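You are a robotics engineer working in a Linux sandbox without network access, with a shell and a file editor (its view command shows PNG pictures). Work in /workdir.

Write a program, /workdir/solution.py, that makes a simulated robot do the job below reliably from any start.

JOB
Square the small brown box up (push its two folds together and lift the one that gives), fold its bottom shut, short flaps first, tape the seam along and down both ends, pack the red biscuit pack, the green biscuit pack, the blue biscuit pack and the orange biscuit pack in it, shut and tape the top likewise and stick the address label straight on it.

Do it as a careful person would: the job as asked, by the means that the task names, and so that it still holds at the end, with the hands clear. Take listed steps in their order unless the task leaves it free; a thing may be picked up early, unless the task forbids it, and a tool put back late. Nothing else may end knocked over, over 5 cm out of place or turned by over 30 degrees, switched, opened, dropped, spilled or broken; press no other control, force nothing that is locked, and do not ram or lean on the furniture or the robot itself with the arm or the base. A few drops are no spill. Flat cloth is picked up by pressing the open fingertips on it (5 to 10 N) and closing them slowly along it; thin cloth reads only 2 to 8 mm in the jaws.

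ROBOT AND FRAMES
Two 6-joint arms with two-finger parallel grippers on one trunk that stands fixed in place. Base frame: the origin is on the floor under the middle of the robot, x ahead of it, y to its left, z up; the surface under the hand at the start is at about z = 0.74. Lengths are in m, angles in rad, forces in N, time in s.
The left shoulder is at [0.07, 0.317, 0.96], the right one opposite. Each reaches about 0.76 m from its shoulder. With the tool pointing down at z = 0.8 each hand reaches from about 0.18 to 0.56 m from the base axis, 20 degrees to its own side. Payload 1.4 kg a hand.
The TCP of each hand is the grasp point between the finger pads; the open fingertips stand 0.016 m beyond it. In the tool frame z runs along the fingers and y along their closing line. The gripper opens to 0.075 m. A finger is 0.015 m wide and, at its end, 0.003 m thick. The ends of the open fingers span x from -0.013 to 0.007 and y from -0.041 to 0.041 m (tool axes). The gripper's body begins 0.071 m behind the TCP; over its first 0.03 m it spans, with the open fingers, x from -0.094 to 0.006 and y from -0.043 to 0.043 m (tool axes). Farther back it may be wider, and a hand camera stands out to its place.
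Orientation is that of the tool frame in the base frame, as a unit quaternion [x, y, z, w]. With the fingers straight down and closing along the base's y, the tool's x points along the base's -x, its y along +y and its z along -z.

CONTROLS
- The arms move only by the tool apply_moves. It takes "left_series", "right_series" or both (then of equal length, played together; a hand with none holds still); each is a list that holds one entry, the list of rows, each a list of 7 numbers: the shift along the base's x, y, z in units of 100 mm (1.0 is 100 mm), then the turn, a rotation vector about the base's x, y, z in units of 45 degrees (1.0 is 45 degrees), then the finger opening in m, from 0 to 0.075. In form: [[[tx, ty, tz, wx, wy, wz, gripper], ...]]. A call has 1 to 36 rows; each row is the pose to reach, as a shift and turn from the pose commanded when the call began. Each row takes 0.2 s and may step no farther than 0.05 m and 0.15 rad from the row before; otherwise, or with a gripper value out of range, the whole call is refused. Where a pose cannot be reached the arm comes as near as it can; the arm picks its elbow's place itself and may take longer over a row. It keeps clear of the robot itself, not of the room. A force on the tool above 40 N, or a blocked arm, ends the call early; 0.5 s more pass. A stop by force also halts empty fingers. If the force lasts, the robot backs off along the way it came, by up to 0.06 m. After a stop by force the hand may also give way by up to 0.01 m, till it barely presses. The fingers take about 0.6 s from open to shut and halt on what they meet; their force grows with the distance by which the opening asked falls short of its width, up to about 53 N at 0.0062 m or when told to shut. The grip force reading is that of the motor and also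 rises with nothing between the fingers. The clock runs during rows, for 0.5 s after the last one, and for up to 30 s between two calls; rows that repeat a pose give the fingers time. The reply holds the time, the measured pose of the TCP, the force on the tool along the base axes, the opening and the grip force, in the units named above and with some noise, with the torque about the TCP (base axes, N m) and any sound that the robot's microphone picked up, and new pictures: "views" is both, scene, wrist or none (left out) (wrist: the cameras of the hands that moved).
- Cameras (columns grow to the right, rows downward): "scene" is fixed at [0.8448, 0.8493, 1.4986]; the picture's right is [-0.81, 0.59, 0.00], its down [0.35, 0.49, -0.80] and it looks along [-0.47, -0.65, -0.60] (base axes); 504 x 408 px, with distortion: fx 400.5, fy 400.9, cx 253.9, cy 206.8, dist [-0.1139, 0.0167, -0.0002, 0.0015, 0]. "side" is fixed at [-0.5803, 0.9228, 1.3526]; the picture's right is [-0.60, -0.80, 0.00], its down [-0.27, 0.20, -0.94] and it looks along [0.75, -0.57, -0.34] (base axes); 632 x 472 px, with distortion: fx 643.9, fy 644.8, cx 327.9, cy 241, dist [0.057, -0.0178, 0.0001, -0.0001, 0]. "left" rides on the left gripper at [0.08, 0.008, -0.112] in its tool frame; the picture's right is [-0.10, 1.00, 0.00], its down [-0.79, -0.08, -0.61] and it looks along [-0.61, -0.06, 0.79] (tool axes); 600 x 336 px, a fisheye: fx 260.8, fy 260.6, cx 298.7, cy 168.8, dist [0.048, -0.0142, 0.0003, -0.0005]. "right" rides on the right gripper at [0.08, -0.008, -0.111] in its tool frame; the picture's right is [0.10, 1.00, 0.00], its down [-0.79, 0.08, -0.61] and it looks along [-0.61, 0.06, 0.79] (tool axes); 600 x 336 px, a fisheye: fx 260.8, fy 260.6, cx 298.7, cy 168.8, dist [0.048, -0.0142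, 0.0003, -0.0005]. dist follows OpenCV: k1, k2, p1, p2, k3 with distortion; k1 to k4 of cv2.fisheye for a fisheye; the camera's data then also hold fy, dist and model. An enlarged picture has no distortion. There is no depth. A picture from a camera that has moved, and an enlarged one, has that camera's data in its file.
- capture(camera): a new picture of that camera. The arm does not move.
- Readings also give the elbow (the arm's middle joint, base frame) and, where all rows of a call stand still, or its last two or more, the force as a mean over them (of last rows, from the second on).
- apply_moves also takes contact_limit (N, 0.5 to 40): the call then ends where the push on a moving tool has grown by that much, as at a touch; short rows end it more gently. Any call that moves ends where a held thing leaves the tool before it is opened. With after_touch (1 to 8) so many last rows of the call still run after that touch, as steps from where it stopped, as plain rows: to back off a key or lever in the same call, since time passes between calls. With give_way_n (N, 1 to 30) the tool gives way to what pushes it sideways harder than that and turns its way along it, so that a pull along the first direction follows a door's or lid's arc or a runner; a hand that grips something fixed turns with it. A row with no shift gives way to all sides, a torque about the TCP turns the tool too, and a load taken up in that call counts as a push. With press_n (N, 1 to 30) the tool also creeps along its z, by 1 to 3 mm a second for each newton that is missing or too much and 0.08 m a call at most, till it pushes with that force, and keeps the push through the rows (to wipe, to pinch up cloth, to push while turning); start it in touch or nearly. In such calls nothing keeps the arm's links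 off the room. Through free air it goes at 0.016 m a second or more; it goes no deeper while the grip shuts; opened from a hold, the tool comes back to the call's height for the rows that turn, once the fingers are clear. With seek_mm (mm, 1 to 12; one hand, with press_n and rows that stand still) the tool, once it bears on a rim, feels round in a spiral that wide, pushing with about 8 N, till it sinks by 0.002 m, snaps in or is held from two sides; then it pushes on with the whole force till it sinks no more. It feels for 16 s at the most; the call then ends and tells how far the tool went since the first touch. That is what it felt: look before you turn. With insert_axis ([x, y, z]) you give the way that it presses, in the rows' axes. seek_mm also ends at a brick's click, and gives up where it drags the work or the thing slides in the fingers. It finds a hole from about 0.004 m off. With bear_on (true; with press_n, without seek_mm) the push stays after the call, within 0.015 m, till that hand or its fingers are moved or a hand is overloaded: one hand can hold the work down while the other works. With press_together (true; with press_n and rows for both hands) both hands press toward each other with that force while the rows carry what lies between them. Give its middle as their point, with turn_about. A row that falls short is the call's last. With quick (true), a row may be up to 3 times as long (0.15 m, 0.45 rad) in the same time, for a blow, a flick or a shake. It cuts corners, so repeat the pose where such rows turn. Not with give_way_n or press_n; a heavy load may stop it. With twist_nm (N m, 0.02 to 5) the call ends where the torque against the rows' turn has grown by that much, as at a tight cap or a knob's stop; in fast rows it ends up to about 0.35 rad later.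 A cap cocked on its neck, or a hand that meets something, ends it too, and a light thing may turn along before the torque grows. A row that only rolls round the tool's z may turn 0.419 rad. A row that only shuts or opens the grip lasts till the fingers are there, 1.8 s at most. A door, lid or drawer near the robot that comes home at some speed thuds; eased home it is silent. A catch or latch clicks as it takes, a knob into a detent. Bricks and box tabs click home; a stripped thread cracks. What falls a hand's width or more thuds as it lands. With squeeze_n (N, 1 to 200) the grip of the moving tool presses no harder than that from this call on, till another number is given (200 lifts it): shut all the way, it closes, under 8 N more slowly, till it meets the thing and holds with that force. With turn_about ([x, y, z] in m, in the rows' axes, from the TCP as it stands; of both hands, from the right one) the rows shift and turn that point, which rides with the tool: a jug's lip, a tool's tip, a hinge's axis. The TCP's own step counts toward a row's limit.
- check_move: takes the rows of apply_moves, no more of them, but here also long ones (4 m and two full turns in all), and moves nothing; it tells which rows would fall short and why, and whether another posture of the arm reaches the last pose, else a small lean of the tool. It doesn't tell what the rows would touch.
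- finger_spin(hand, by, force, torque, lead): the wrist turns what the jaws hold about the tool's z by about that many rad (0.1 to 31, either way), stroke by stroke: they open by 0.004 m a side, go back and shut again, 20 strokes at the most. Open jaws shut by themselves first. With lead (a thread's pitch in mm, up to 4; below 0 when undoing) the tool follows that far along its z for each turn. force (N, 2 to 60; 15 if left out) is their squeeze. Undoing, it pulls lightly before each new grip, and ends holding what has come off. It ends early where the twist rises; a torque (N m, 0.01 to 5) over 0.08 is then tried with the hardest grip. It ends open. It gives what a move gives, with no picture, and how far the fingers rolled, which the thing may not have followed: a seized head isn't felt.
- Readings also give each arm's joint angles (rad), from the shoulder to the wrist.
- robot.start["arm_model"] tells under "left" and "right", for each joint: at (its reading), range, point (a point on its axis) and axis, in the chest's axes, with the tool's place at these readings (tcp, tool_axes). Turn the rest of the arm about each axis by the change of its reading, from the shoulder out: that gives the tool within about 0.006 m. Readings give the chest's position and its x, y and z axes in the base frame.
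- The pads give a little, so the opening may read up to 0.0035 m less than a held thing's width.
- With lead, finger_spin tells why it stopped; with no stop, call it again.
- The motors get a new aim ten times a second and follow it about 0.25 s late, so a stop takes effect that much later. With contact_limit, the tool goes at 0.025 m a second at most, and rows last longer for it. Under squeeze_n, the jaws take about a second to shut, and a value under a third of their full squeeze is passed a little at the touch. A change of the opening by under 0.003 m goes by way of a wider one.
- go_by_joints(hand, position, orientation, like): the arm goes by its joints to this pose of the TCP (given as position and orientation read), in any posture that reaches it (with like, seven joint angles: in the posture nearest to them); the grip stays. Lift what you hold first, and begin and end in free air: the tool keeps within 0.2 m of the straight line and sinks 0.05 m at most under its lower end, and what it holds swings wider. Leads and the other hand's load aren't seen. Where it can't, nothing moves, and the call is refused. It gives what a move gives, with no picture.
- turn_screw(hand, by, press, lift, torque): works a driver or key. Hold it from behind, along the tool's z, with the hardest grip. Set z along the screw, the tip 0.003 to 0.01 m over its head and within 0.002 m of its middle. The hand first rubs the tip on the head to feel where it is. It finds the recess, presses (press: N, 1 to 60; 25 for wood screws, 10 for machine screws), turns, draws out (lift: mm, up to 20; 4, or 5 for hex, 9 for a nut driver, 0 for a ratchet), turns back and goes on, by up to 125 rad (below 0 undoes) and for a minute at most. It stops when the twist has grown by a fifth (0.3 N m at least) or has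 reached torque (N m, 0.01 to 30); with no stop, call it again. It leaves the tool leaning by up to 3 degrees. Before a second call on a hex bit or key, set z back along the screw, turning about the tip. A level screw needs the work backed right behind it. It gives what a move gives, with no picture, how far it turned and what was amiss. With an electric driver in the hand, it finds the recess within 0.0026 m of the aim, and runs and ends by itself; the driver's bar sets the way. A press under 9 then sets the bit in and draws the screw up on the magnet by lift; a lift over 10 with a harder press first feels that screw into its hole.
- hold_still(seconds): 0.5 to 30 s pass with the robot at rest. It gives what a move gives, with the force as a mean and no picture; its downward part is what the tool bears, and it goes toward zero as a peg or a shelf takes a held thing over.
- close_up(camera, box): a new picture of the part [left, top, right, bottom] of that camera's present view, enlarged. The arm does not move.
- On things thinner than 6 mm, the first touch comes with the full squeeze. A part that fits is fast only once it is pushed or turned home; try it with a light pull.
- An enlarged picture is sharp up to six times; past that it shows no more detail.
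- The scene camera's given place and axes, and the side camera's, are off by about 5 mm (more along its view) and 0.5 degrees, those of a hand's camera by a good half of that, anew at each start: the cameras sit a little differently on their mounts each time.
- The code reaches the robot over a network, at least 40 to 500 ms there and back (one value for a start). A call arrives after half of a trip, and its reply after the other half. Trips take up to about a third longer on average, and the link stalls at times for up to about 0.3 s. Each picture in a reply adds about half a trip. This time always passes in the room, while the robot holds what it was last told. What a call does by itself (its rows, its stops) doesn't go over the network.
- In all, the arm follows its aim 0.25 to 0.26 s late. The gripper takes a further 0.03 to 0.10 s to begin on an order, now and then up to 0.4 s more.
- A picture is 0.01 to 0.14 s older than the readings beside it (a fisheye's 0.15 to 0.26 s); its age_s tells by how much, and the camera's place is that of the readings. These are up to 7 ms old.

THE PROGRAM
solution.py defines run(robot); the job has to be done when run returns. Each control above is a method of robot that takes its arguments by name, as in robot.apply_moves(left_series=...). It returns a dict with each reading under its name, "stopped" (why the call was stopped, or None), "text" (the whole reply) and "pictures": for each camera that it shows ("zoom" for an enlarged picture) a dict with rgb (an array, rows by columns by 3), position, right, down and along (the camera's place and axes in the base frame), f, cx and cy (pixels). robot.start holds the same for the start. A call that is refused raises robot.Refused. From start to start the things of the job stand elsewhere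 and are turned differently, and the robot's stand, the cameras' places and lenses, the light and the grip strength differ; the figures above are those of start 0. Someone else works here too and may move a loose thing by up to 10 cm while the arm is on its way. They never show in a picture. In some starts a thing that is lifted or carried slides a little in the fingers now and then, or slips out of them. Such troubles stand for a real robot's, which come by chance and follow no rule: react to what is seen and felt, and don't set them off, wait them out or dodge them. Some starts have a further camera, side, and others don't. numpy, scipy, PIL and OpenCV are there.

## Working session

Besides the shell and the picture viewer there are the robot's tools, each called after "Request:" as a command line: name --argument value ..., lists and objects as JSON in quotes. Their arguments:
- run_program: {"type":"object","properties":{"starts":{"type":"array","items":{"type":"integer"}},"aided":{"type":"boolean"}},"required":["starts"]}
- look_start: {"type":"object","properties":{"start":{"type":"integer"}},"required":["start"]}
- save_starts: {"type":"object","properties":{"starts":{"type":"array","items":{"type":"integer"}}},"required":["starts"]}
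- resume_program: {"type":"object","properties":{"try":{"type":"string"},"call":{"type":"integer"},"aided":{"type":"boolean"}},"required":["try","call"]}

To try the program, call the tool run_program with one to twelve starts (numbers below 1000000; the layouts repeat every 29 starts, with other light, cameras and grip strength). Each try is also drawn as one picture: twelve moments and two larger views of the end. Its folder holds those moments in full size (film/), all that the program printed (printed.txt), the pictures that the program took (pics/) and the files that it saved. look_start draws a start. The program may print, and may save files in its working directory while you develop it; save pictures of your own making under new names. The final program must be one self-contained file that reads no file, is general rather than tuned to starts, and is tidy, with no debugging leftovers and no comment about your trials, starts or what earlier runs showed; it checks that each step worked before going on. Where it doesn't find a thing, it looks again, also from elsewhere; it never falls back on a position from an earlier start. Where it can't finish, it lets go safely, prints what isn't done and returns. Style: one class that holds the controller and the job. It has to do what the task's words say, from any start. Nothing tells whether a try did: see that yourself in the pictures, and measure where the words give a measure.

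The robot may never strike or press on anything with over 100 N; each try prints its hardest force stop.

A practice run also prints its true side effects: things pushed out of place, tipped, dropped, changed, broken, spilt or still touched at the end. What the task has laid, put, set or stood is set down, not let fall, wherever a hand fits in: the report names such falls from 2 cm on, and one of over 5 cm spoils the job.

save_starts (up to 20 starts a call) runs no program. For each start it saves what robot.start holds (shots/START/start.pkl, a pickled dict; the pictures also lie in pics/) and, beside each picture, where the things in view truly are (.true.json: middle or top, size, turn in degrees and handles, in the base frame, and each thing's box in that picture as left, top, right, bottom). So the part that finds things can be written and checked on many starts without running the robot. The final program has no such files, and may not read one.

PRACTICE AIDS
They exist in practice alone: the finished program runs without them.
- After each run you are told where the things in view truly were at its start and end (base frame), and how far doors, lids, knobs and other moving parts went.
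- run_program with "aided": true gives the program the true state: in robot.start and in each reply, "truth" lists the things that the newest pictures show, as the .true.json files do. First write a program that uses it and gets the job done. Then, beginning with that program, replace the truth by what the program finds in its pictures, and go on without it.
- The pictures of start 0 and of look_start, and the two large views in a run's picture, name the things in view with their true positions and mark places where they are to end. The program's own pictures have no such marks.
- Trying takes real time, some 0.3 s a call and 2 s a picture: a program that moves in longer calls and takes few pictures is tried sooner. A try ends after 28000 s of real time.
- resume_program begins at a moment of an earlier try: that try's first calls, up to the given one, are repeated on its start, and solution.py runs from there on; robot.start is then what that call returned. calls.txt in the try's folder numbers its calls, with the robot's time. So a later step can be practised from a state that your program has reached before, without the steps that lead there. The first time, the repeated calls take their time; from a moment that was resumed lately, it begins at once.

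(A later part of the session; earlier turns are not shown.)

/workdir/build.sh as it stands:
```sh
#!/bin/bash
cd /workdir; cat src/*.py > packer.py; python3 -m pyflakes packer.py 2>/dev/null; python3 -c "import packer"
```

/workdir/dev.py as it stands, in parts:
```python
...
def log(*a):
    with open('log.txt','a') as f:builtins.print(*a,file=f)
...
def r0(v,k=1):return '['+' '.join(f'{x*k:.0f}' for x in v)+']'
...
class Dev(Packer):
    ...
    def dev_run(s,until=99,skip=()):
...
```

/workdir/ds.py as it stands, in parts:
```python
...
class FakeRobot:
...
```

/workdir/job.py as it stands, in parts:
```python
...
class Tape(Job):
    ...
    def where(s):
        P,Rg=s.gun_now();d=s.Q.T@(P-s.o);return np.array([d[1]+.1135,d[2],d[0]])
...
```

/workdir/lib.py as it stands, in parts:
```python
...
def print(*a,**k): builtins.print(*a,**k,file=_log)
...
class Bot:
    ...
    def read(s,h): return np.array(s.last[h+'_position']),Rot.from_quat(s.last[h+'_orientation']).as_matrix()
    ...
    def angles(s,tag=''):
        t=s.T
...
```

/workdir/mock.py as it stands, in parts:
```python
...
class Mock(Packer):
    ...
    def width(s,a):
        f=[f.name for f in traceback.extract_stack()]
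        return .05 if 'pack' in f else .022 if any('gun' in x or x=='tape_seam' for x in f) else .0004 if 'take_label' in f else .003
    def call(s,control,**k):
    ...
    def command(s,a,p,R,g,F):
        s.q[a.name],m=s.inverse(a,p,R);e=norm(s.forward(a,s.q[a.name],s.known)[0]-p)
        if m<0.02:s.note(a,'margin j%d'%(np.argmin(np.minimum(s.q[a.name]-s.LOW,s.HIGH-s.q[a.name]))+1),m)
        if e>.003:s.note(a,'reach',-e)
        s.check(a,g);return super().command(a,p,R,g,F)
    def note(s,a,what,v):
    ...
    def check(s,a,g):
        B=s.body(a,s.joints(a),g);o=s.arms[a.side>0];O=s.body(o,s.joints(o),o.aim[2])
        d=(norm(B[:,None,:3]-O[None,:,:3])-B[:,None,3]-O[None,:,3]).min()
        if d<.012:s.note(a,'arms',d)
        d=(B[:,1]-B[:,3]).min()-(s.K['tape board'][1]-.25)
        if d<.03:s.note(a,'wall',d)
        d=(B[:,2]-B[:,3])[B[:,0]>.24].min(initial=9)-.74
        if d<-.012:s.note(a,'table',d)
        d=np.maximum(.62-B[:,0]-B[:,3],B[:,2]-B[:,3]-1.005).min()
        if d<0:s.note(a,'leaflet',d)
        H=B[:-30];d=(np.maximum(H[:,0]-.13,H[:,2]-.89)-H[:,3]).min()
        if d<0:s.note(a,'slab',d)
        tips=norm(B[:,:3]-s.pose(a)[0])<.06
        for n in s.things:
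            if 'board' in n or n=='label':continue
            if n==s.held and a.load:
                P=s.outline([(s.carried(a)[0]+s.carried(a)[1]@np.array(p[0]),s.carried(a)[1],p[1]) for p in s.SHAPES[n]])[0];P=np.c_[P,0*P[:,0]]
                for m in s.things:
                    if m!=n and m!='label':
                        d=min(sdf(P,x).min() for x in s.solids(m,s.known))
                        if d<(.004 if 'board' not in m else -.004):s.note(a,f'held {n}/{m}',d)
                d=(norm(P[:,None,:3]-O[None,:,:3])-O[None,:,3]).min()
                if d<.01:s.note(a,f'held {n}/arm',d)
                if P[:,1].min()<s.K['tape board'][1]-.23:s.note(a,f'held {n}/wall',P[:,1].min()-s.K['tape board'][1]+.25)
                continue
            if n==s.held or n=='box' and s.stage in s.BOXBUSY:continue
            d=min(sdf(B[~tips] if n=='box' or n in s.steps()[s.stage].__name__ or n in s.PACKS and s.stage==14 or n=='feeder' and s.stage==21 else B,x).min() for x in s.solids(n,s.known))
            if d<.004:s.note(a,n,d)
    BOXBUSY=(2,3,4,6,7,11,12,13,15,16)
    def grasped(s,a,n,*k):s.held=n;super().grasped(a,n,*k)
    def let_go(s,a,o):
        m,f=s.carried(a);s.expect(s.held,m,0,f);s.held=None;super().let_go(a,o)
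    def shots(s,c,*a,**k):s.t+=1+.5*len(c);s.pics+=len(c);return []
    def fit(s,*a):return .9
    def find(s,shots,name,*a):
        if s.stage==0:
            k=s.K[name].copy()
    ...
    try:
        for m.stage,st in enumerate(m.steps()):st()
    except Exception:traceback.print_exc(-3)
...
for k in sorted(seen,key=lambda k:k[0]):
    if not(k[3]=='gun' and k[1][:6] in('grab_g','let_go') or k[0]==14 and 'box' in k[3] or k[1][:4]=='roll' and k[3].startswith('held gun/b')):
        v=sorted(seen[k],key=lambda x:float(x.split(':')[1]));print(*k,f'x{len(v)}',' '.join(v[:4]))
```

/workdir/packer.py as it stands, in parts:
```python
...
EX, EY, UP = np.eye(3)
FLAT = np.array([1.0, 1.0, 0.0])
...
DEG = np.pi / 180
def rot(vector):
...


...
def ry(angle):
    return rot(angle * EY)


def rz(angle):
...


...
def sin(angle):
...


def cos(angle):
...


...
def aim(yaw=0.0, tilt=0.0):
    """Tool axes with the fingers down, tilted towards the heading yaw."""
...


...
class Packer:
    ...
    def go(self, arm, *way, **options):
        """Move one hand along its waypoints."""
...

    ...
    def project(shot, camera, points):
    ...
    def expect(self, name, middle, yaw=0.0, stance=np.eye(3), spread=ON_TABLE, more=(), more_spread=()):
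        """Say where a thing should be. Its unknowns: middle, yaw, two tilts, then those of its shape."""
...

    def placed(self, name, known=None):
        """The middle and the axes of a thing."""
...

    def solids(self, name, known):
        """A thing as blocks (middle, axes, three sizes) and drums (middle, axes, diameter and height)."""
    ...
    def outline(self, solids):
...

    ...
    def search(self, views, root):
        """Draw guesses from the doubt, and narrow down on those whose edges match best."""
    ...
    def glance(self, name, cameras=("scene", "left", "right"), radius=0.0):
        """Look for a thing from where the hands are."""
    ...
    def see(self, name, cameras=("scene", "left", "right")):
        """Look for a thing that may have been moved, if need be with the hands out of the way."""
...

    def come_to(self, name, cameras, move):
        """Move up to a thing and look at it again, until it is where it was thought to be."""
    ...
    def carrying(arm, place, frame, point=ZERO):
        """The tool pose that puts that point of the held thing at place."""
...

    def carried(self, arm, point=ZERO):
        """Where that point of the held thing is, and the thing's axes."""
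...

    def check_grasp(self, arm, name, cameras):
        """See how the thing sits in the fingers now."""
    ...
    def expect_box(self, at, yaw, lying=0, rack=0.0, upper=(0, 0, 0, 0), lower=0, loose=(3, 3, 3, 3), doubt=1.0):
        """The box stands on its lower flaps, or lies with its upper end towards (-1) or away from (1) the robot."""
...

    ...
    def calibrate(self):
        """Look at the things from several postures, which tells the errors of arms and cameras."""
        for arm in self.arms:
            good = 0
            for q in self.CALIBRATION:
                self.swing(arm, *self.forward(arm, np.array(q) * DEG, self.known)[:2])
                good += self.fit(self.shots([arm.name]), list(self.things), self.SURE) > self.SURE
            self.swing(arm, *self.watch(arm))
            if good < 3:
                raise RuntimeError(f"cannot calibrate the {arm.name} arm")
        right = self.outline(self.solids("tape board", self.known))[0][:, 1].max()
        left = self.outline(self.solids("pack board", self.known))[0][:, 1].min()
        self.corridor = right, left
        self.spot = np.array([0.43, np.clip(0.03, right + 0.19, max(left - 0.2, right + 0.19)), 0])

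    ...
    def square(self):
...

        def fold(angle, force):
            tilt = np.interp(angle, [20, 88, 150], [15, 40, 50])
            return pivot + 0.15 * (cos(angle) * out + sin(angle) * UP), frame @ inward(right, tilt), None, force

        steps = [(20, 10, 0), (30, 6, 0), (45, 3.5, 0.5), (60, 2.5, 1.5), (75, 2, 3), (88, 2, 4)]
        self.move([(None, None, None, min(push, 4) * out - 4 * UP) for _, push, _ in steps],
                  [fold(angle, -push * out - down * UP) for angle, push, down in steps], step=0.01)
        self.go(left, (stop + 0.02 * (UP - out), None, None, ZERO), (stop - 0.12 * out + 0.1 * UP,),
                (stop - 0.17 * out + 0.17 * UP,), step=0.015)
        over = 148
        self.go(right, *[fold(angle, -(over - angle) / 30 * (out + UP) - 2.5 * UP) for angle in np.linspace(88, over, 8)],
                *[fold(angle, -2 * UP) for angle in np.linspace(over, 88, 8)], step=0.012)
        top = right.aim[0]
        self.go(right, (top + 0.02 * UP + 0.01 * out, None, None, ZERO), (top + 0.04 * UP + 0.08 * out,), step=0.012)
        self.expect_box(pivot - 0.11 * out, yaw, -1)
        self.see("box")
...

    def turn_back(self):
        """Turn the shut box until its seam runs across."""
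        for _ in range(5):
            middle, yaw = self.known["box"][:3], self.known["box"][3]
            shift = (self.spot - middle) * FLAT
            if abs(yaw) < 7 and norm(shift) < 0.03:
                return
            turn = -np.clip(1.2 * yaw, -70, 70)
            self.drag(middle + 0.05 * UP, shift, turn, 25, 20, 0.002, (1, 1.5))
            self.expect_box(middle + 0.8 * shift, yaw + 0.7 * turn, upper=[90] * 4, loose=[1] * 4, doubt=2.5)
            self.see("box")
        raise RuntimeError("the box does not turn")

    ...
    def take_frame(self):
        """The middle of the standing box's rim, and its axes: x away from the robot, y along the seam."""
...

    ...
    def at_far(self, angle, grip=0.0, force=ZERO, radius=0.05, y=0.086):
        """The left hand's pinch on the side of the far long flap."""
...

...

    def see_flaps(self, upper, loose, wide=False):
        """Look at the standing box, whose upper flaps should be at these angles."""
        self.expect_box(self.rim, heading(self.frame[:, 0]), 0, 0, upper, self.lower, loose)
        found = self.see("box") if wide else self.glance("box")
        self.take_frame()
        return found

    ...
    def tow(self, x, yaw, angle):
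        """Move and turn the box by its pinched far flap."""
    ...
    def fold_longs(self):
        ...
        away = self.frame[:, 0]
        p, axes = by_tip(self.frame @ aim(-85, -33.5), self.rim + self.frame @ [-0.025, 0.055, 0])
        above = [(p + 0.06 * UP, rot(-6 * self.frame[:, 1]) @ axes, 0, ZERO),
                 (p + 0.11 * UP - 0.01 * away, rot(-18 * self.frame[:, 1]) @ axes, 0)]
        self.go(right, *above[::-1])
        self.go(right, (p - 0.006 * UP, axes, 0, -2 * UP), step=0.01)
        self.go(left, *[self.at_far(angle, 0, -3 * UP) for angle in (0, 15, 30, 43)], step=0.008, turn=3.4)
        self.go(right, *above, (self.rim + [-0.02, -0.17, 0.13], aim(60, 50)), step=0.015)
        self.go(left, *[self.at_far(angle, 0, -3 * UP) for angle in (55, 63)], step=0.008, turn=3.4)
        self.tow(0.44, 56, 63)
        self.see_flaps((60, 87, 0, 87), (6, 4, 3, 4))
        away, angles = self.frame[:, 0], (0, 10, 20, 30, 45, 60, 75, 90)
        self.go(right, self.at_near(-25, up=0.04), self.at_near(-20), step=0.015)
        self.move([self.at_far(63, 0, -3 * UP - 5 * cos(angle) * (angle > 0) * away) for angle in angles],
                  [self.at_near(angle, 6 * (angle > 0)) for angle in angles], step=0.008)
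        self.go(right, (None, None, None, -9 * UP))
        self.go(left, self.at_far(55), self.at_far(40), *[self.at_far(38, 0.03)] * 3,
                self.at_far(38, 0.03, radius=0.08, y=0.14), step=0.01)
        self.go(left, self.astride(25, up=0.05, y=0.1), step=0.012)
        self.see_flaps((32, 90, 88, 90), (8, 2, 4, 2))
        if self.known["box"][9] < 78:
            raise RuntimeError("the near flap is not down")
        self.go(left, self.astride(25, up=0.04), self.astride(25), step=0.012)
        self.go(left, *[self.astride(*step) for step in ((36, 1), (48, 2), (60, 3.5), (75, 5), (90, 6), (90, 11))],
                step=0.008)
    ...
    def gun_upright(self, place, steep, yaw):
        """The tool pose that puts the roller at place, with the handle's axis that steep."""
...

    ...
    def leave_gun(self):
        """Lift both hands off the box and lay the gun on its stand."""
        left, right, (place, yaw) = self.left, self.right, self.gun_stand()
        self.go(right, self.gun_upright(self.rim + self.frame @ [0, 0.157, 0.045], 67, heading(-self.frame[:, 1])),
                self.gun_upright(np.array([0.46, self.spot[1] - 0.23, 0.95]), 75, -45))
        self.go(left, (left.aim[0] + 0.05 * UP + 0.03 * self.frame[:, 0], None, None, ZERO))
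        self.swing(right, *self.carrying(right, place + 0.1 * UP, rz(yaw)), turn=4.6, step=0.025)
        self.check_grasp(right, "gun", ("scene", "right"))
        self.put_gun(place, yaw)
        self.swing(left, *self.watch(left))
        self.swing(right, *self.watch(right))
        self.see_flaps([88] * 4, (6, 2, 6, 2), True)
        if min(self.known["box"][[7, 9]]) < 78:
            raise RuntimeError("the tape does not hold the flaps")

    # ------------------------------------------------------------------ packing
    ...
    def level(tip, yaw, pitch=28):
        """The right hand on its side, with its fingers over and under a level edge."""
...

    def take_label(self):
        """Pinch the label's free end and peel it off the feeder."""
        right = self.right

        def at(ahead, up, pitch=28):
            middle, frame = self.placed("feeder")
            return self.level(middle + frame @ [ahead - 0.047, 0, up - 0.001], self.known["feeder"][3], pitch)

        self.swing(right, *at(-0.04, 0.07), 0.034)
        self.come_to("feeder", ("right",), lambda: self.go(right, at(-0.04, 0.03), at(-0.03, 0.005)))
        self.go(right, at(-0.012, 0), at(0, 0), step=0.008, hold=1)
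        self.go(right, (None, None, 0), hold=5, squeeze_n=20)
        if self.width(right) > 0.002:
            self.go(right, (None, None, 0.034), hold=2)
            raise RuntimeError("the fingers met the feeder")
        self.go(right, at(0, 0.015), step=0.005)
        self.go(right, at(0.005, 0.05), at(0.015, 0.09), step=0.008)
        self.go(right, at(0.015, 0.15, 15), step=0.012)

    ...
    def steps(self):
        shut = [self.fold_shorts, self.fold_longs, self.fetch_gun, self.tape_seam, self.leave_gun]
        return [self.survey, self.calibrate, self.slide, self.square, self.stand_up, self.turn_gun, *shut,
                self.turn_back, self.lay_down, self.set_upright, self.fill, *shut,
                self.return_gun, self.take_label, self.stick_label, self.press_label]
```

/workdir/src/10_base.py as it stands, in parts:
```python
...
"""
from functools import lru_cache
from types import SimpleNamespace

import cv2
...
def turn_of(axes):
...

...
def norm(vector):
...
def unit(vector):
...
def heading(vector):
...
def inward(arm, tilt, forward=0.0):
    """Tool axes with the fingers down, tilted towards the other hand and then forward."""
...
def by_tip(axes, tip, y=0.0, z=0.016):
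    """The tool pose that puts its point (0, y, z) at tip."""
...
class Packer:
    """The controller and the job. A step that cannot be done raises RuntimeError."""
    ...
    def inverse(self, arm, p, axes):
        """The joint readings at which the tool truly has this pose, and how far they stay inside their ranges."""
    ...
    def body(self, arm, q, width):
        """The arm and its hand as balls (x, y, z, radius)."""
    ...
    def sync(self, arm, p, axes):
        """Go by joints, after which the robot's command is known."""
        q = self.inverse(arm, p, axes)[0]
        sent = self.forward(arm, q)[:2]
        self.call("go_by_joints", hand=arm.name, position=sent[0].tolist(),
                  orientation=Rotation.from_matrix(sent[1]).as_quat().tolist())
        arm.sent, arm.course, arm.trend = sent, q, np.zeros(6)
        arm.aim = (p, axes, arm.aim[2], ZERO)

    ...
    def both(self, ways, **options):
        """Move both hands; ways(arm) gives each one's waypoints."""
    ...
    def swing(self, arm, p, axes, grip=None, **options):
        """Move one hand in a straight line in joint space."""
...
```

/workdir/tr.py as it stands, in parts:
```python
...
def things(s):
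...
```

View /workdir/pics/a.png

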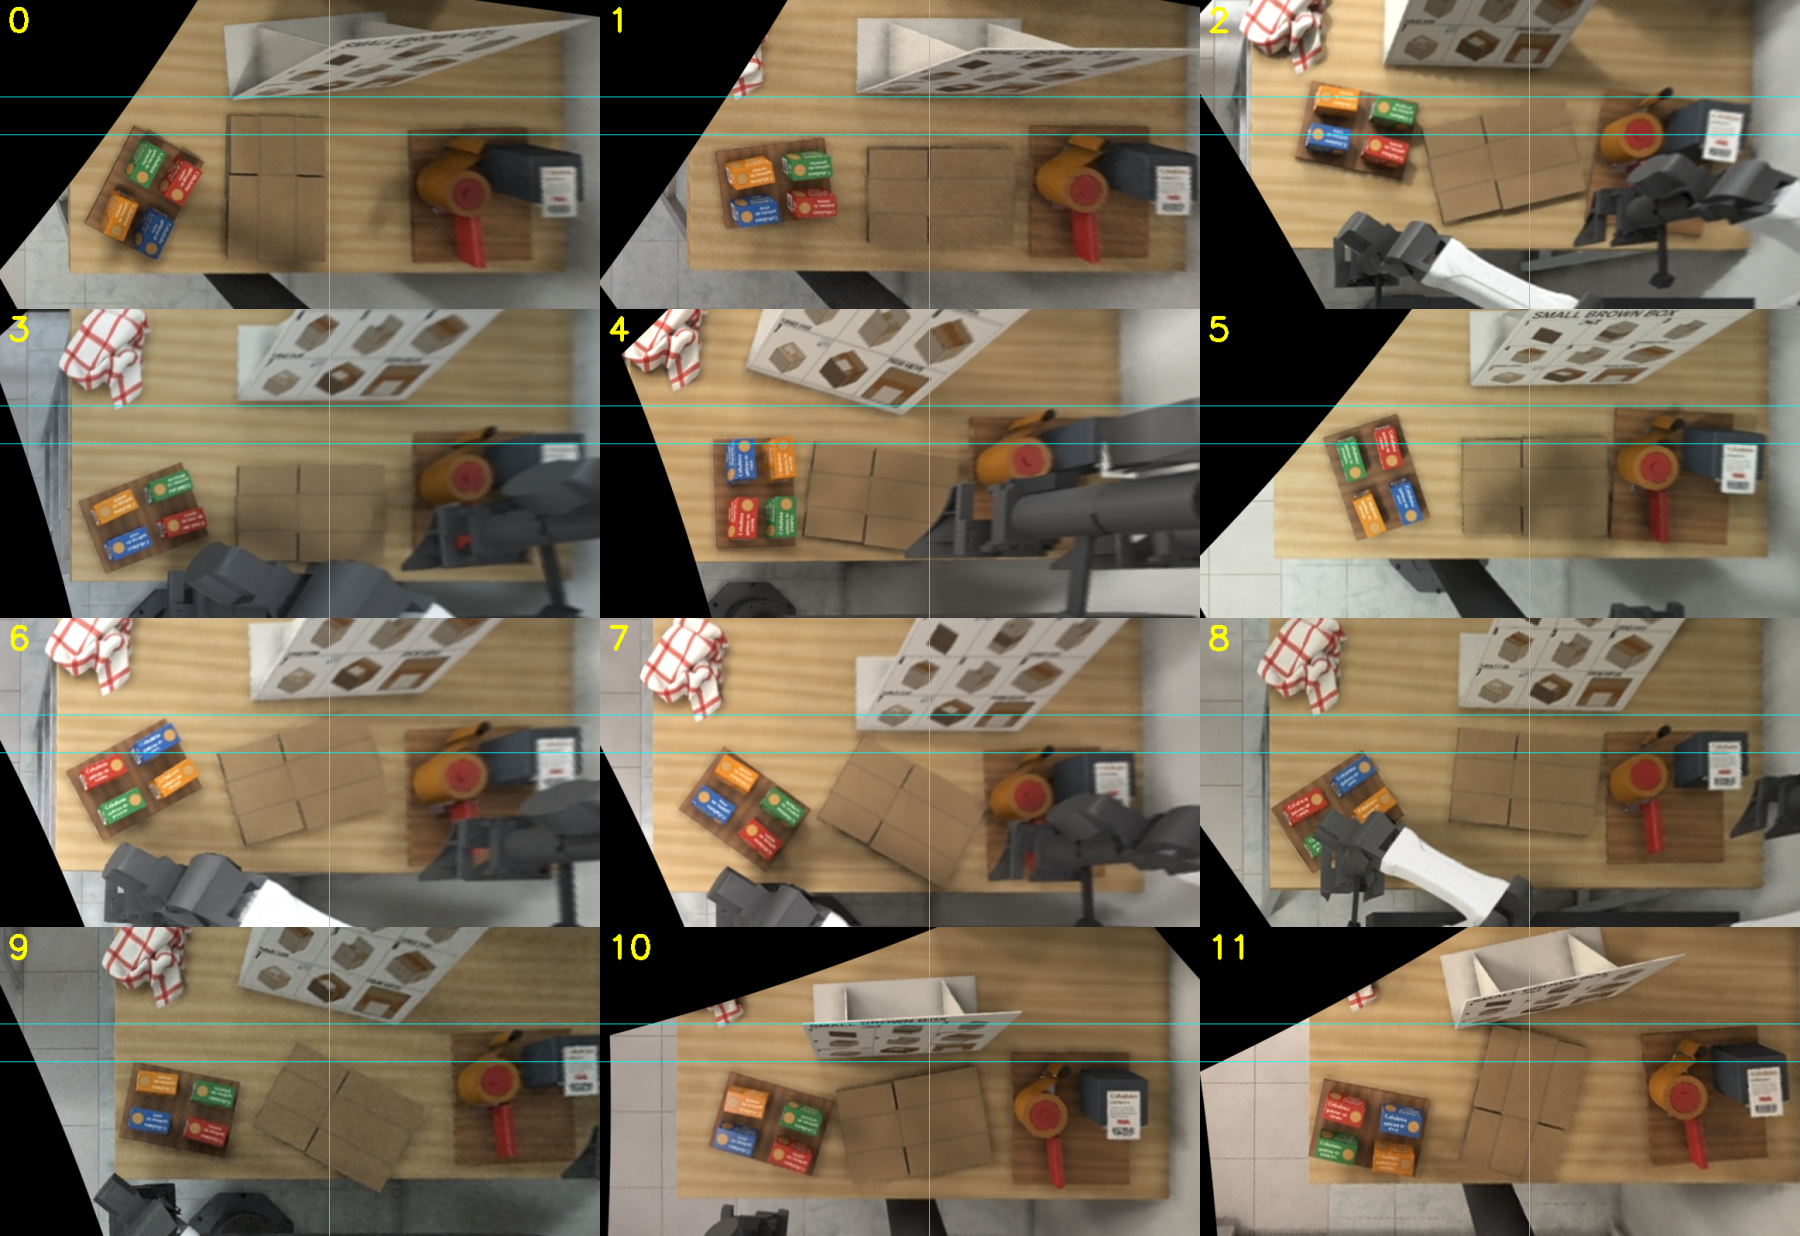

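```bash
cd /workdir && python3 - <<'EOF'
from ds import *
s=Packer(FakeRobot(3))
for y in(.02,.06):
  for x in (.40,.44,.48):
    o=[]
    for yaw in(-40,-30,-20,-10,0,56,70,80,90,100,110):
        rim=np.array([x,y,.838]);F=rz(yaw);sg=1 if yaw<30 else -1;ahead=sg*F[:,1];m=9;sl=9
        for a,up,back in((41,.04,0),(41,0,0),(2,0,0),(2,.008,.04),(2,.06,.05)):
            end=rim+F@[-.028,sg*.057,.0035];tip=end+.102*(sin(a)*UP-cos(a)*ahead)+up*UP-back*ahead
            q,mm=s.inverse(s.right,*s.level(tip,heading(ahead)));m=min(m,mm)
            H=s.body(s.right,q,.01);sl=min(sl,(np.maximum(H[:-30,0]-.13,H[:-30,2]-.89)-H[:-30,3]).min())
        o.append(f'{yaw}:{m/DEG:.0f}/{sl*1e3:.0f}')
    print(x,y,*o)
EOF
```

```text
0.4 0.02 -40:12/21 -30:9/49 -20:7/79 -10:-10/112 0:-33/144 56:-28/20 70:19/15 80:27/13 90:29/7 100:36/7 110:27/14
0.44 0.02 -40:17/61 -30:16/84 -20:4/119 -10:-13/152 0:-37/184 56:-22/57 70:27/51 80:28/37 90:32/30 100:40/31 110:30/39
0.48 0.02 -40:24/95 -30:14/124 -20:1/159 -10:-16/192 0:-39/224 56:-15/83 70:27/82 80:30/67 90:36/67 100:44/67 110:35/70
0.4 0.06 -40:20/21 -30:16/49 -20:13/79 -10:-1/112 0:-21/144 56:-28/11 70:7/15 80:27/13 90:29/7 100:35/7 110:36/14
0.44 0.06 -40:25/61 -30:21/84 -20:9/119 -10:-5/152 0:-25/184 56:-23/46 70:15/51 80:27/37 90:31/30 100:39/31 110:39/39
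0.48 0.06 -40:27/95 -30:18/124 -20:7/159 -10:-8/192 0:-28/224 56:-17/69 70:23/82 80:29/67 90:34/67 100:43/67 110:43/70
```

```bash
cd /workdir && cat > ed.py <<'EOF'
import glob
def rep(a,b,n=1):
    hits=[f for f in sorted(glob.glob('/workdir/src/*.py')) if a in open(f).read()]
    c=sum(open(f).read().count(a) for f in hits)
    assert c==n,(c,a[:70])
    for f in hits:
        s=open(f).read();open(f,'w').write(s.replace(a,b))
def fn(name,new):
    """replace a whole method"""
    import re
    for f in sorted(glob.glob('/workdir/src/*.py')):
        s=open(f).read();m=re.search(r'^    def '+name+r'\(.*?(?=^    (?:def |@|# -----)|^\S|\Z)',s,re.S|re.M)
        if m:
            open(f,'w').write(s[:m.start()]+(new.strip('\n')+'\n\n' if new.strip() else '')+s[m.end():]);return
    raise KeyError(name)
EOF
python3 - <<'EOF'
from ed import *
fn('easy','''
    def easy(self, arm, p, axes, margin=0.05):
        """The pose, leaned outward as far as the ranges of elbow and wrist need."""
        for _ in range(14):
            q = self.inverse(arm, p, axes)[0]
            short = max((self.LOW[2] - q[2]) / 4 + margin, q[3] - self.HIGH[3] + margin) / DEG
            if short < 0.1:
                break
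            axes = rot(-min(0.6 * short, 3) * rz(-arm.side * q[0] / DEG)[:, 1]) @ axes
        return p, axes
''')
rep('''        q = self.inverse(arm, p, axes)[0]
        torque =''','''        q = self.inverse(arm, *self.easy(arm, p, axes, 0.02))[0]
        torque =''')
rep("np.clip(0.03, right + 0.19, max(left - 0.2, right + 0.19))","max(min(0.03, left - 0.2), right + 0.16)")
fn('drag','''
    def drag(self, top, shift, turn, tilt, forward, depth, push, skew=0.0):
        """Move the box over the table with a fingertip of each hand on its top."""
        def way(arm, share, height, force=0):
            spoke = rz(skew + turn * (share - 0.5)) @ EY * 0.088 * arm.side
            axes = rz(turn * (share - 0.5) * (0.5 if forward else 1)) @ inward(arm, tilt, forward)
            along = unit(shift + np.cross(turn * DEG * UP, spoke))
            return *by_tip(axes, top + share * shift + spoke + height * UP), 0, force * (push[0] * along - push[1] * UP)

        self.both(lambda arm: way(arm, 0, 0.04))
        self.both(lambda arm: way(arm, 0, -depth), step=0.012)
        self.both(lambda arm: [way(arm, share, -depth, 1) for share in np.linspace(0, 1, 7)], step=0.012, turn=2.9)
        self.both(lambda arm: way(arm, 1, 0.05))
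''')
rep("(stop - 0.12 * out + 0.1 * UP,)","(stop - 0.06 * out + 0.1 * UP,)")
fn('turn_back','''
    def turn_box(self, goal):
        """Turn the shut box on the table to that yaw."""
        for _ in range(5):
            middle, yaw = self.known["box"][:3], self.known["box"][3]
            shift = (self.spot - middle) * FLAT
            if abs(goal - yaw) < 7 and norm(shift) < 0.03:
                return
            turn = np.clip(1.2 * (goal - yaw), -70, 70)
            self.drag(middle + 0.05 * UP, shift, turn, 25, 20, 0.002, (1, 1.5), max(0, yaw + turn / 2 - 35))
            self.see_flaps([89] * 4, [1] * 4, True, middle + 0.8 * shift, yaw + 0.7 * turn, 2.5)
        raise RuntimeError("the box does not turn")

    def turn_across(self):
        self.turn_box(0)

    def turn_along(self):
        self.turn_box(85)
''')
rep("self.turn_back,","self.turn_across,")
rep("self.return_gun, self.take_label","self.return_gun, self.turn_along, self.take_label")
fn('see_flaps','''
    def see_flaps(self, upper, loose, wide=False, at=None, yaw=None, doubt=1.0):
        """Look at the standing box, whose upper flaps should be at these angles."""
        if at is None:
            at, yaw = self.rim, heading(self.frame[:, 0])
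        self.expect_box(at, yaw, 0, 0, upper, self.lower, loose, doubt)
        found = self.see("box") if wide else self.glance("box")
        self.take_frame()
        return found
''')
rep("self.at_far(63, 0, -3 * UP - 5 * cos(angle) * (angle > 0) * away) for angle in angles]",
    "self.at_far(np.interp(angle, [35, 60], [60, 50]), 0, -3 * UP - 5 * cos(angle) * (angle > 0) * away)\n                   for angle in angles]")
rep("for angle in (55, 63)]","for angle in (52, 60)]")
rep("self.tow(0.44, 56, 63)","self.tow(0.44, 56, 60)")
rep("self.see_flaps((60, 87, 0, 87)","self.see_flaps((57, 87, 0, 87)")
rep("self.go(left, self.at_far(55), self.at_far(40),","self.go(left, self.at_far(50), self.at_far(40),")
rep('''        self.see_flaps([88] * 4, (6, 2, 6, 2), True)
        if min(self.known["box"][[7, 9]]) < 78:
            raise RuntimeError("the tape does not hold the flaps")
''','''
    def check_tape(self):
        """The seam must differ in colour from the card on both sides, wherever a camera sees it."""
        self.see_flaps([89] * 4, [1] * 4, True)
        points = self.rim + np.array([[(x, y, self.CARD) for x in (-0.011, 0.011, -0.052, 0.052)]
                                      for y in np.linspace(-0.095, 0.095, 9)]) @ self.frame.T
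        contrast = np.full(len(points), np.nan)
        for shot in self.shots((*self.fixed, "left", "right"), self.rim, 0.16):
            camera, rgb = self.camera(shot), cv2.blur(shot["rgb"], (3, 3)) + 5.0
            if unit(camera[0] - self.rim)[2] > 0.25:
                pixel = np.moveaxis(self.project(shot, camera, points), -1, 0)[::-1]
                warmth = map_coordinates(np.log(rgb[..., 0] / rgb[..., 2]), pixel, order=1)
                clear = map_coordinates(self.clear(shot), pixel, order=0).all(1)
                contrast = np.fmax(contrast, np.where(clear, warmth[:, :2].min(1) - warmth[:, 2:].mean(1), np.nan))
        self.contrast = contrast
        if (contrast < 0.12).sum() > 1:
            raise RuntimeError("the tape does not cover the seam")
''')
rep("self.tape_seam, self.leave_gun]","self.tape_seam, self.leave_gun, self.check_tape]")
fn('pack','''
    def grab_pack(self, name, grasps):
        """Take a pack with the first of these grasps that the arm reaches."""
        left = self.left

        def grip():
            middle, frame = self.placed(name)
            for left.grasp in grasps:
                for turn in (0, 180):
                    p, axes = self.carrying(left, middle, frame @ rz(turn))
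                    if self.inverse(left, p, axes)[1] > 0.1 and self.inverse(left, p, axes)[0][2] > 0.6:
                        return p, axes, turn
            raise RuntimeError(f"the {name} pack is out of reach")

        self.come_to(name, ("left",), lambda: self.swing(left, *self.easy(left, grip()[0] + 0.1 * UP, grip()[1]), 0.072))
        p, axes, turn = grip()
        self.things[name] = self.things[name] @ rz(turn)
        self.go(left, (p + 0.04 * UP, axes), (p, axes), step=0.015, hold=1)
        self.go(left, (None, None, 0), hold=5, squeeze_n=25)
        if not 0.043 < self.width(left) < 0.06:
            raise RuntimeError(f"missed the {name} pack")
        self.grasped(left, name, 0.9)
        self.go(left, (p + 0.04 * UP, axes), (p + 0.08 * UP,))

    def bring_near(self, name):
        """Set a pack that has an awkward grip on the freest spot within easy reach."""
        left, (board, board_axes) = self.left, self.placed("pack board")
        taken = np.vstack([self.outline(self.solids(other, self.known))[0] for other in self.things if other != name])
        spots = [np.array([x, y, 0.759]) for y in np.arange(0.22, 0.5, 0.01)
                 for x in np.arange(self.known["tape board"][0] - 0.14, 0.48, 0.01)]
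        spot = max(spots, key=lambda spot: norm((taken - spot)[:, :2]).min())
        spot[2] += 0.008 * (np.abs((spot - board) @ board_axes)[:2] < [0.1, 0.14]).all()
        frame = self.carried(left)[1]
        self.go(left, *[self.carrying(left, spot + height * UP, frame) for height in (0.08, 0.02, 0)], step=0.015)
        self.let_go(left, 0.072)
        self.go(left, (left.aim[0] + 0.1 * UP,))
        self.expect(name, spot, heading(frame[:, 0]))

    def pack(self, name, far, side):
        """Set a pack on the box's floor, in the far or near row, at the left (1) or right (-1) end."""
        left = self.left
        end = (np.array([0, -0.041, 0.018]), aim(-90, -6)) if side > 0 else (np.array([0, 0.039, 0.018]), aim(-90, 3))
        slanted = [by_tip(ry(lean) @ aim(-90, tilt), np.array([0, 0.0007 * tilt, 0.003]))
                   for lean, tilt in sorted(product(range(-20, 21, 5), range(-40, 41, 10)),
                                            key=lambda pair: 4 * abs(pair[0]) + abs(pair[1]))]
        self.grab_pack(name, [end] + slanted)
        if norm(turn_of(left.grasp[1].T @ end[1])) > 5 or norm(left.grasp[0] - end[0]) > 0.015:
            self.bring_near(name)
            self.grab_pack(name, [end])
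        self.go(left, self.easy(left, left.aim[0] * FLAT + 0.98 * UP, left.aim[1]))
        lean = -15 if far else 3

        def at(x, y, z, lean=lean):
            return self.easy(left, *self.carrying(left, self.rim * FLAT + self.frame @ [x, y, z], self.frame @ ry(lean)))

        def above():
            self.take_frame()
            self.swing(left, *at(0, y_in, 0.97, 0))

        x, y, y_in = 0.035 if far else -0.021, 0.056 if side > 0 else -0.052, 0.045 if side > 0 else -0.042
        self.come_to("box", ("scene", "right"), above)
        self.take_frame()
        self.check_grasp(left, name, ("left",))
        self.go(left, at(0, y_in, 0.92, 0), at(0.4 * x, y_in, 0.85), at(x, y_in, 0.82), at(x, y, 0.8), step=0.015)
        self.go(left, at(x, y, 0.749 + 0.019 * cos(lean) + 0.025 * abs(sin(lean))), step=0.01, hold=1)
        self.let_go(left, 0.059)
        self.go(left, at(x, y - 0.004 * side, 0.81), at(0.3 * x, y_in, 0.87, lean / 2), at(0, y_in, 0.95, 0), step=0.015)
        self.expect(name, self.rim * FLAT + self.frame @ [x, y, 0.766], heading(self.frame[:, 0]),
                    spread=(0.006, 0.004, 0.003, 4, 3, 3))
        if not self.glance(name, ("scene", "left")) or self.known[name][2] > 0.775:
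            raise RuntimeError(f"the {name} pack does not lie flat in the box")
''')
rep("from functools import lru_cache\n","from functools import lru_cache\nfrom itertools import product\n")
s=open('mock.py').read()
s=s.replace("s.q[a.name],m=s.inverse(a,p,R);e=","E=s.easy(a,p,R,.02);ln=norm(turn_of(E[1]@R.T));s.q[a.name],m=s.inverse(a,*E)\n        if ln>3:s.note(a,'lean',-ln/1000)\n        e=").replace("if m<0.02","if m<0.01")
s=s.replace("np.maximum(.62-B[:,0]-B[:,3],B[:,2]-B[:,3]-1.005).min()","np.maximum(np.maximum(.61+.4*(B[:,2]-.74)-B[:,0],abs(B[:,1]-.1)-.27)-B[:,3],B[:,2]-B[:,3]-1.005).min()")
s=s.replace("BOXBUSY=(2,3,4,6,7,11,12,13,15,16)","BOXBUSY='slide square stand_up fold_shorts fold_longs turn_across turn_along lay_down set_upright'")
s=s.replace("s.stage in s.BOXBUSY","s.name in s.BOXBUSY").replace("s.steps()[s.stage].__name__","s.name").replace("s.stage==14","s.name=='fill'").replace("s.stage==21","s.name=='take_label'").replace("k[0]==14","k[0]==15").replace("enumerate(m.steps()):st()","enumerate(m.steps()):m.name=st.__name__;st()")
s=s.replace("return .05 if 'pack' in f","return .05 if 'fill' in f")
open('mock.py','w').write(s)
s=open('dev.py').read()
s=s.replace("    stage=0\n","    def check_tape(s):\n        try:super().check_tape()\n        finally:log('  tape contrast',getattr(s,'contrast',None))\n    stage=0\n")
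open('dev.py','w').write(s)
EOF
./build.sh; (python3 mock.py 0 2 6 10 > /tmp/m1.txt 2>&1 & python3 mock.py 4 9 11 3 > /tmp/m2.txt 2>&1; wait; cat /tmp/m1.txt; echo; cat /tmp/m2.txt)
```

```text
2 drag:794 r lean x2 6:-16 2:-10
2 drag:795 r lean x2 6:-16 2:-10
2 drag:796 r lean x2 6:-15 2:-9
2 come_to:665 r lean x1 6:-4
3 square:848 l lean x1 2:-3
4 tip:885 l lean x2 2:-10 6:-10
4 tip:887 l lean x2 2:-8 6:-8
9 roll:1107 r held gun/arm x4 0:8 2:8 6:8 10:8
10 leave_gun:1168 l lean x4 0:-3 2:-3 6:-3 10:-3
15 grab_pack:1206 l leaflet x1 2:-34
15 grab_pack:1207 l leaflet x1 2:-6
15 bring_near:1222 l margin j6 x1 2:-9
15 let_go:705 l margin j6 x1 2:-9
15 let_go:706 l margin j6 x1 2:-9
15 bring_near:1224 l margin j6 x1 2:-9
15 come_to:665 l margin j6 x1 2:-2
15 come_to:665 l leaflet x1 2:-8
17 fold_longs:1010 l margin j4 x4 0:-11 2:-11 6:-11 10:-11
17 tow:989 l margin j4 x4 0:-12 2:-12 6:-12 10:-12
19 roll:1107 r held gun/arm x4 0:3 2:3 6:3 10:3
20 leave_gun:1162 r held gun/arm x4 0:9 2:9 6:9 10:9
25 above:1305 r arms x4 2:-24 0:-23 6:-23 10:-23
25 stick_label:1309 r arms x4 0:-38 2:-38 6:-38 10:-38
25 stick_label:1310 r arms x4 0:-24 2:-24 6:-24 10:-24
25 stick_label:1311 r arms x4 0:-30 2:-30 6:-30 10:-30
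25 stick_label:1312 r arms x4 0:-30 2:-30 6:-30 10:-30
26 press_label:1324 r arms x4 0:-61 2:-61 6:-61 10:-61

2 drag:794 r lean x1 11:-13
2 drag:795 r lean x1 11:-13
2 drag:796 r lean x1 11:-12
3 square:824 l green x1 4:1
3 square:830 l green x1 4:1
3 square:834 l green x1 4:1
3 square:846 l green x1 4:1
3 square:848 l green x1 4:-2
3 square:848 l lean x1 4:-4
4 come_to:665 l lean x1 4:-4
4 tip:885 l lean x1 4:-15
4 tip:887 l lean x1 4:-14
7 fold_longs:994 l lean x1 4:-6
9 roll:1107 r held gun/arm x4 4:-7 9:8 11:8 3:8
10 leave_gun:1162 r held gun/arm x1 4:6
10 leave_gun:1164 l lean x1 4:-4
10 leave_gun:1168 l lean x4 4:-3 9:-3 11:-3 3:-3
15 grab_pack:1206 l blue x1 11:3
15 grab_pack:1206 l orange x1 11:3
17 fold_longs:1010 l margin j4 x4 4:-13 9:-11 11:-11 3:-11
17 tow:989 l margin j4 x4 4:-15 9:-12 11:-12 3:-12
17 fold_longs:1015 l margin j4 x1 4:-4
19 roll:1107 r held gun/arm x4 4:-13 9:3 11:3 3:3
20 leave_gun:1162 r held gun/arm x4 4:-6 9:9 11:9 3:9
25 above:1305 r arms x4 11:-26 9:-25 4:-24 3:-23
25 stick_label:1309 r arms x4 9:-38 11:-38 3:-38 4:-37
25 stick_label:1310 r arms x4 4:-24 9:-24 11:-24 3:-24
25 stick_label:1311 r arms x4 9:-30 11:-30 3:-30 4:-29
25 stick_label:1312 r arms x4 9:-30 11:-30 3:-30 4:-29
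26 press_label:1324 r arms x4 4:-62 9:-61 11:-61 3:-61
```

```bash
cd /workdir && python3 - <<'EOF'
from ds import *
s=Packer(FakeRobot(3));L,R=s.arms
R.grasp=(np.array([0.04, 0, -0.006]), aim(180, -12))
def chk(x,y,yaw,z,lean=40,yy=0,tl=17,xx=.058):
    s.rim=np.array([x,y,z]);s.frame=rz(yaw);away,seam=s.frame[:,0],s.frame[:,1]
    p,A=by_tip(s.frame@ry(lean)@aim(-90,tl),s.rim+xx*away+yy*seam+.002*UP);ql,ml=s.inverse(L,p,A);O=s.body(L,ql,0);w=(9,);w2=9;mr=9
    for al,h,st in((-.035,-.044,87),(0,.024,87),(.04,.014,85),(.07,.014,80),(.1,.014,75),(.14,.014,60),(.18,.014,45),(.215,.014,37),(.247,.014,37),(.24,-.044,37),(.24,-.044,50),(.24,-.044,63),(.28,-.042,63),(.27,.045,67)):
        pl=s.rim+s.frame@[0,al-.1135,h];F=rz(yaw-90)@ry(st)@rx(90);q,m=s.inverse(R,*s.gun_upright(pl,st,yaw-90));mr=min(mr,m)
        if al<.04:continue
        P=s.outline([(pl+F@(np.array(a[0])-s.ROLLER),F,a[1]) for a in s.SHAPES['gun']])[0]
        d=norm(P[:,None]-O[None,:,:3])-O[None,:,3];w=min(w,(d.min(),al,st,len(O)-np.unravel_index(d.argmin(),d.shape)[1]))
        B=s.body(R,q,.022);w2=min(w2,(norm(B[:,None,:3]-O[None,:,:3])-B[:,None,3]-O[None,:,3]).min())
    return f'gun {w[0]*1e3:.0f} at {w[1:]} arms {w2*1e3:.0f} mL {ml/DEG:.0f} mR {mr/DEG:.0f}'
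for z in(.912,.838):
    for x,y,yaw in((.44,.02,56),(.44,.02,60),(.44,.05,56),(.44,.05,60),(.46,.05,56),(.44,.05,50),(.46,.05,50),(.46,.02,54)):print(z,x,y,yaw,chk(x,y,yaw,z),'|',chk(x,y,yaw,z,48,0,12))
for z in(.912,.838):
  for x,y,yaw in((.41,.02,28),(.44,.02,56),(.44,.05,56),(.46,.05,56),(.46,.02,52)):
    s.rim=np.array([x,y,z]);s.frame=rz(yaw);print(z,x,y,yaw,r0(s.inverse(L,*s.at_far(60)[:2])[0]/DEG),r0(s.inverse(L,*s.at_far(50)[:2])[0]/DEG))
EOF
```

```text
0.912 0.44 0.02 56 gun 8 at (0.24, 37, np.int64(24)) arms 27 mL 18 mR 48 | gun 27 at (0.24, 37, np.int64(24)) arms 32 mL -10 mR 48
0.912 0.44 0.02 60 gun 29 at (0.1, 75, np.int64(151)) arms 48 mL 25 mR 44 | gun 29 at (0.1, 75, np.int64(151)) arms 48 mL 9 mR 44
0.912 0.44 0.05 56 gun -10 at (0.24, 37, np.int64(24)) arms 6 mL 15 mR 48 | gun 5 at (0.24, 37, np.int64(24)) arms 12 mL -9 mR 48
0.912 0.44 0.05 60 gun 7 at (0.24, 37, np.int64(25)) arms 27 mL 22 mR 47 | gun 18 at (0.24, 37, np.int64(25)) arms 28 mL 5 mR 47
0.912 0.46 0.05 56 gun -12 at (0.24, 37, np.int64(24)) arms 4 mL 8 mR 50 | gun 6 at (0.24, 37, np.int64(23)) arms 10 mL -13 mR 50
0.912 0.44 0.05 50 gun -32 at (0.24, 37, np.int64(24)) arms -22 mL 2 mR 43 | gun -18 at (0.24, 37, np.int64(23)) arms -17 mL -18 mR 43
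0.912 0.46 0.05 50 gun -25 at (0.24, 37, np.int64(23)) arms -24 mL -9 mR 45 | gun -20 at (0.24, 37, np.int64(22)) arms -19 mL -18 mR 45
0.912 0.46 0.02 54 gun 2 at (0.24, 37, np.int64(23)) arms 13 mL 2 mR 49 | gun 13 at (0.24, 37, np.int64(23)) arms 20 mL -11 mR 49
0.838 0.44 0.02 56 gun 4 at (0.247, 37, np.int64(25)) arms 31 mL 32 mR 33 | gun 8 at (0.24, 37, np.int64(26)) arms 31 mL 13 mR 33
0.838 0.44 0.02 60 gun 27 at (0.247, 37, np.int64(25)) arms 54 mL 39 mR 29 | gun 29 at (0.1, 75, np.int64(151)) arms 54 mL 24 mR 29
0.838 0.44 0.05 56 gun -16 at (0.247, 37, np.int64(25)) arms 7 mL 30 mR 36 | gun -14 at (0.24, 37, np.int64(26)) arms 9 mL 10 mR 36
0.838 0.44 0.05 60 gun 6 at (0.247, 37, np.int64(26)) arms 30 mL 37 mR 33 | gun 10 at (0.24, 37, np.int64(27)) arms 31 mL 20 mR 33
0.838 0.46 0.05 56 gun -16 at (0.247, 37, np.int64(24)) arms 4 mL 24 mR 36 | gun -15 at (0.24, 37, np.int64(25)) arms 7 mL -5 mR 36
0.838 0.44 0.05 50 gun -30 at (0.247, 37, np.int64(24)) arms -26 mL 19 mR 43 | gun -36 at (0.24, 37, np.int64(25)) arms -23 mL -10 mR 43
0.838 0.46 0.05 50 gun -31 at (0.247, 37, np.int64(23)) arms -28 mL 10 mR 42 | gun -31 at (0.24, 37, np.int64(24)) arms -26 mL -10 mR 42
0.838 0.46 0.02 54 gun -8 at (0.247, 37, np.int64(24)) arms 15 mL 22 mR 34 | gun -7 at (0.24, 37, np.int64(25)) arms 16 mL -5 mR 34
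0.912 0.41 0.02 28 [29 -0 165 -65 75 -64] [25 -7 160 -50 70 -57]
0.912 0.44 0.02 56 [52 6 156 -60 126 -54] [49 -2 155 -48 120 -44]
0.912 0.44 0.05 56 [48 2 162 -62 121 -55] [44 -7 160 -49 115 -45]
0.912 0.46 0.05 56 [44 5 159 -62 118 -56] [40 -3 157 -50 112 -46]
0.912 0.46 0.02 52 [45 7 155 -62 115 -56] [42 0 154 -50 110 -47]
0.838 0.41 0.02 28 [29 33 166 -99 75 -64] [25 21 164 -82 70 -57]
0.838 0.44 0.02 56 [52 32 157 -87 126 -54] [49 22 159 -76 120 -43]
0.838 0.44 0.05 56 [48 32 163 -93 121 -55] [44 21 164 -81 115 -45]
0.838 0.46 0.05 56 [44 32 160 -90 118 -56] [40 22 161 -79 112 -46]
0.838 0.46 0.02 52 [46 32 156 -88 115 -56] [42 24 157 -77 110 -47]
```

```bash
cd /workdir && python3 - <<'EOF'
from ed import *
rep("for angle in (52, 60)]","for angle in (50, 55)]")
rep("self.tow(0.44, 56, 60)","self.tow(0.44, 58 + 100 * max(0, self.spot[1] - 0.03), 55)")
rep("self.see_flaps((57, 87, 0, 87)","self.see_flaps((52, 87, 0, 87)")
rep("[35, 60], [60, 50]","[35, 60], [55, 50]")
rep("        self.swing(right, *at(-0.04, 0.07), 0.034)\n","        self.swing(self.left, np.array([0.31, 0.42, 1.0]), aim(-50, 25))\n        self.swing(right, *at(-0.04, 0.07), 0.034)\n")
EOF
./build.sh; cat > solution.py <<'EOF'
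import sys
sys.path.insert(0,'/workdir')
from dev import *
def run(robot):
    s=Dev(robot,('057_start3',240));s.stage=11;s.spot[1]=.03;s.dev_run()
EOF
```

```text
(no output)
```

Request:
resume_program --try "057_start3" --call 240 --aided true

```text
start 3: the program ran to its end; ended at 534 s after 77 calls; force stops 0; side effects: none; picture: runs/058_start3/film.png
truly, at the start (base frame, m): small brown box middle [0.419, 0.136, 0.742], turned -91.0 degrees; red biscuit pack middle [0.389, 0.399, 0.767], turned 106.0 degrees; small brown box inside top [0.376, 0.136, 0.818], turned -91.0 degrees; green biscuit pack middle [0.478, 0.433, 0.767], turned 109.0 degrees; blue biscuit pack middle [0.338, 0.533, 0.767], turned 112.0 degrees; orange biscuit pack middle [0.427, 0.567, 0.767], turned 115.0 degrees; address label middle [0.5, -0.435, 0.823], turned -90.0 degrees; small brown box back bottom flap middle [0.331, -0.014, 0.751], turned to 0.0 degrees (shut 90.0, open 0.0); small brown box front bottom flap middle [0.332, 0.136, 0.742], turned to 0.1 degrees (shut 90.0, open 0.0); small brown box left bottom flap middle [0.336, 0.171, 0.748], turned to 0.0 degrees (shut 90.0, open 0.0); small brown box back wall middle [0.417, -0.014, 0.751], turned to 178.0 degrees (shut 90.0, open 0.0); small brown box left wall middle [0.419, 0.171, 0.748], turned to 2.0 degrees (shut 90.0, open 0.0); small brown box back top flap middle [0.504, -0.015, 0.751], turned to 0.0 degrees (shut 90.0, open 0.0); small brown box front top flap middle [0.505, 0.135, 0.742], turned to 0.1 degrees (shut 90.0, open 0.0); small brown box left top flap middle [0.501, 0.17, 0.748], turned to 0.0 degrees (shut 90.0, open 0.0); pack board middle [0.408, 0.483, 0.744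], turned 21.0 degrees
truly, at the end (base frame, m): small brown box middle [0.477, 0.028, 0.79], turned -90.0 degrees; red biscuit pack middle [0.437, 0.082, 0.766], turned 88.0 degrees; small brown box inside top [0.4, 0.028, 0.748], turned -90.0 degrees; green biscuit pack middle [0.478, 0.433, 0.767], turned 109.0 degrees; blue biscuit pack middle [0.338, 0.533, 0.767], turned 112.0 degrees; orange biscuit pack middle [0.427, 0.567, 0.767], turned 115.0 degrees; address label middle [0.5, -0.435, 0.823], turned -90.0 degrees; small brown box back top flap middle [0.323, 0.03, 0.876], turned to 0.5 degrees (shut 90.0, open 0.0); small brown box front top flap middle [0.477, 0.028, 0.876], turned to -0.4 degrees (shut 90.0, open 0.0); small brown box left top flap middle [0.4, 0.14, 0.872], turned to 1.4 degrees (shut 90.0, open 0.0); small brown box right top flap middle [0.4, -0.083, 0.872], turned to 0.0 degrees (shut 90.0, open 0.0); small brown box back wall middle [0.323, 0.03, 0.79], turned to 89.6 degrees (shut 90.0, open 0.0); small brown box left wall middle [0.4, 0.141, 0.79], turned to 90.4 degrees (shut 90.0, open 0.0); small brown box right wall middle [0.399, -0.083, 0.79], turned to 90.4 degrees (shut 90.0, open 0.0); small brown box back bottom flap middle [0.361, 0.029, 0.742], turned to 90.1 degrees (shut 90.0, open 0.0); small brown box front bottom flap middle [0.439, 0.028, 0.742], turned to 90.1 degrees (shut 90.0, open 0.0)
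truly, parts that move: small brown box back bottom flap turns from 90 (shut) to 0 (open) degrees: 0 at the start, -1.5 to 90.3 on the way, 90.1 at the end; small brown box front bottom flap turns from 90 (shut) to 0 (open) degrees: 0.1 at the start, -1.5 to 90.3 on the way, 90.1 at the end; small brown box left bottom flap turns from 90 (shut) to 0 (open) degrees: 0 at the start, 0 to 116.9 on the way, 89.8 at the end; small brown box back wall turns from 90 (shut) to 0 (open) degrees: 178 at the start, 83.9 to 178 on the way, 89.6 at the end; small brown box left wall turns from 90 (shut) to 0 (open) degrees: 2 at the start, 2 to 96.1 on the way, 90.4 at the end; small brown box back top flap turns from 90 (shut) to 0 (open) degrees: 0 at the start, -0.9 to 5.7 on the way, 0.5 at the end; small brown box front top flap turns from 90 (shut) to 0 (open) degrees: 0.1 at the start, -4.6 to 4.3 on the way, -0.4 at the end; small brown box left top flap turns from 90 (shut) to 0 (open) degrees: 0 at the start, -0.1 to 4.4 on the way, 1.4 at the end
FAILED error("OpenCV(4.12.0) /io/opencv/modules/imgproc/src/smooth.dispatch.cpp:618: error: (-215:Assertion failed) !_src.empty() in function 'GaussianBlur'\n")
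```

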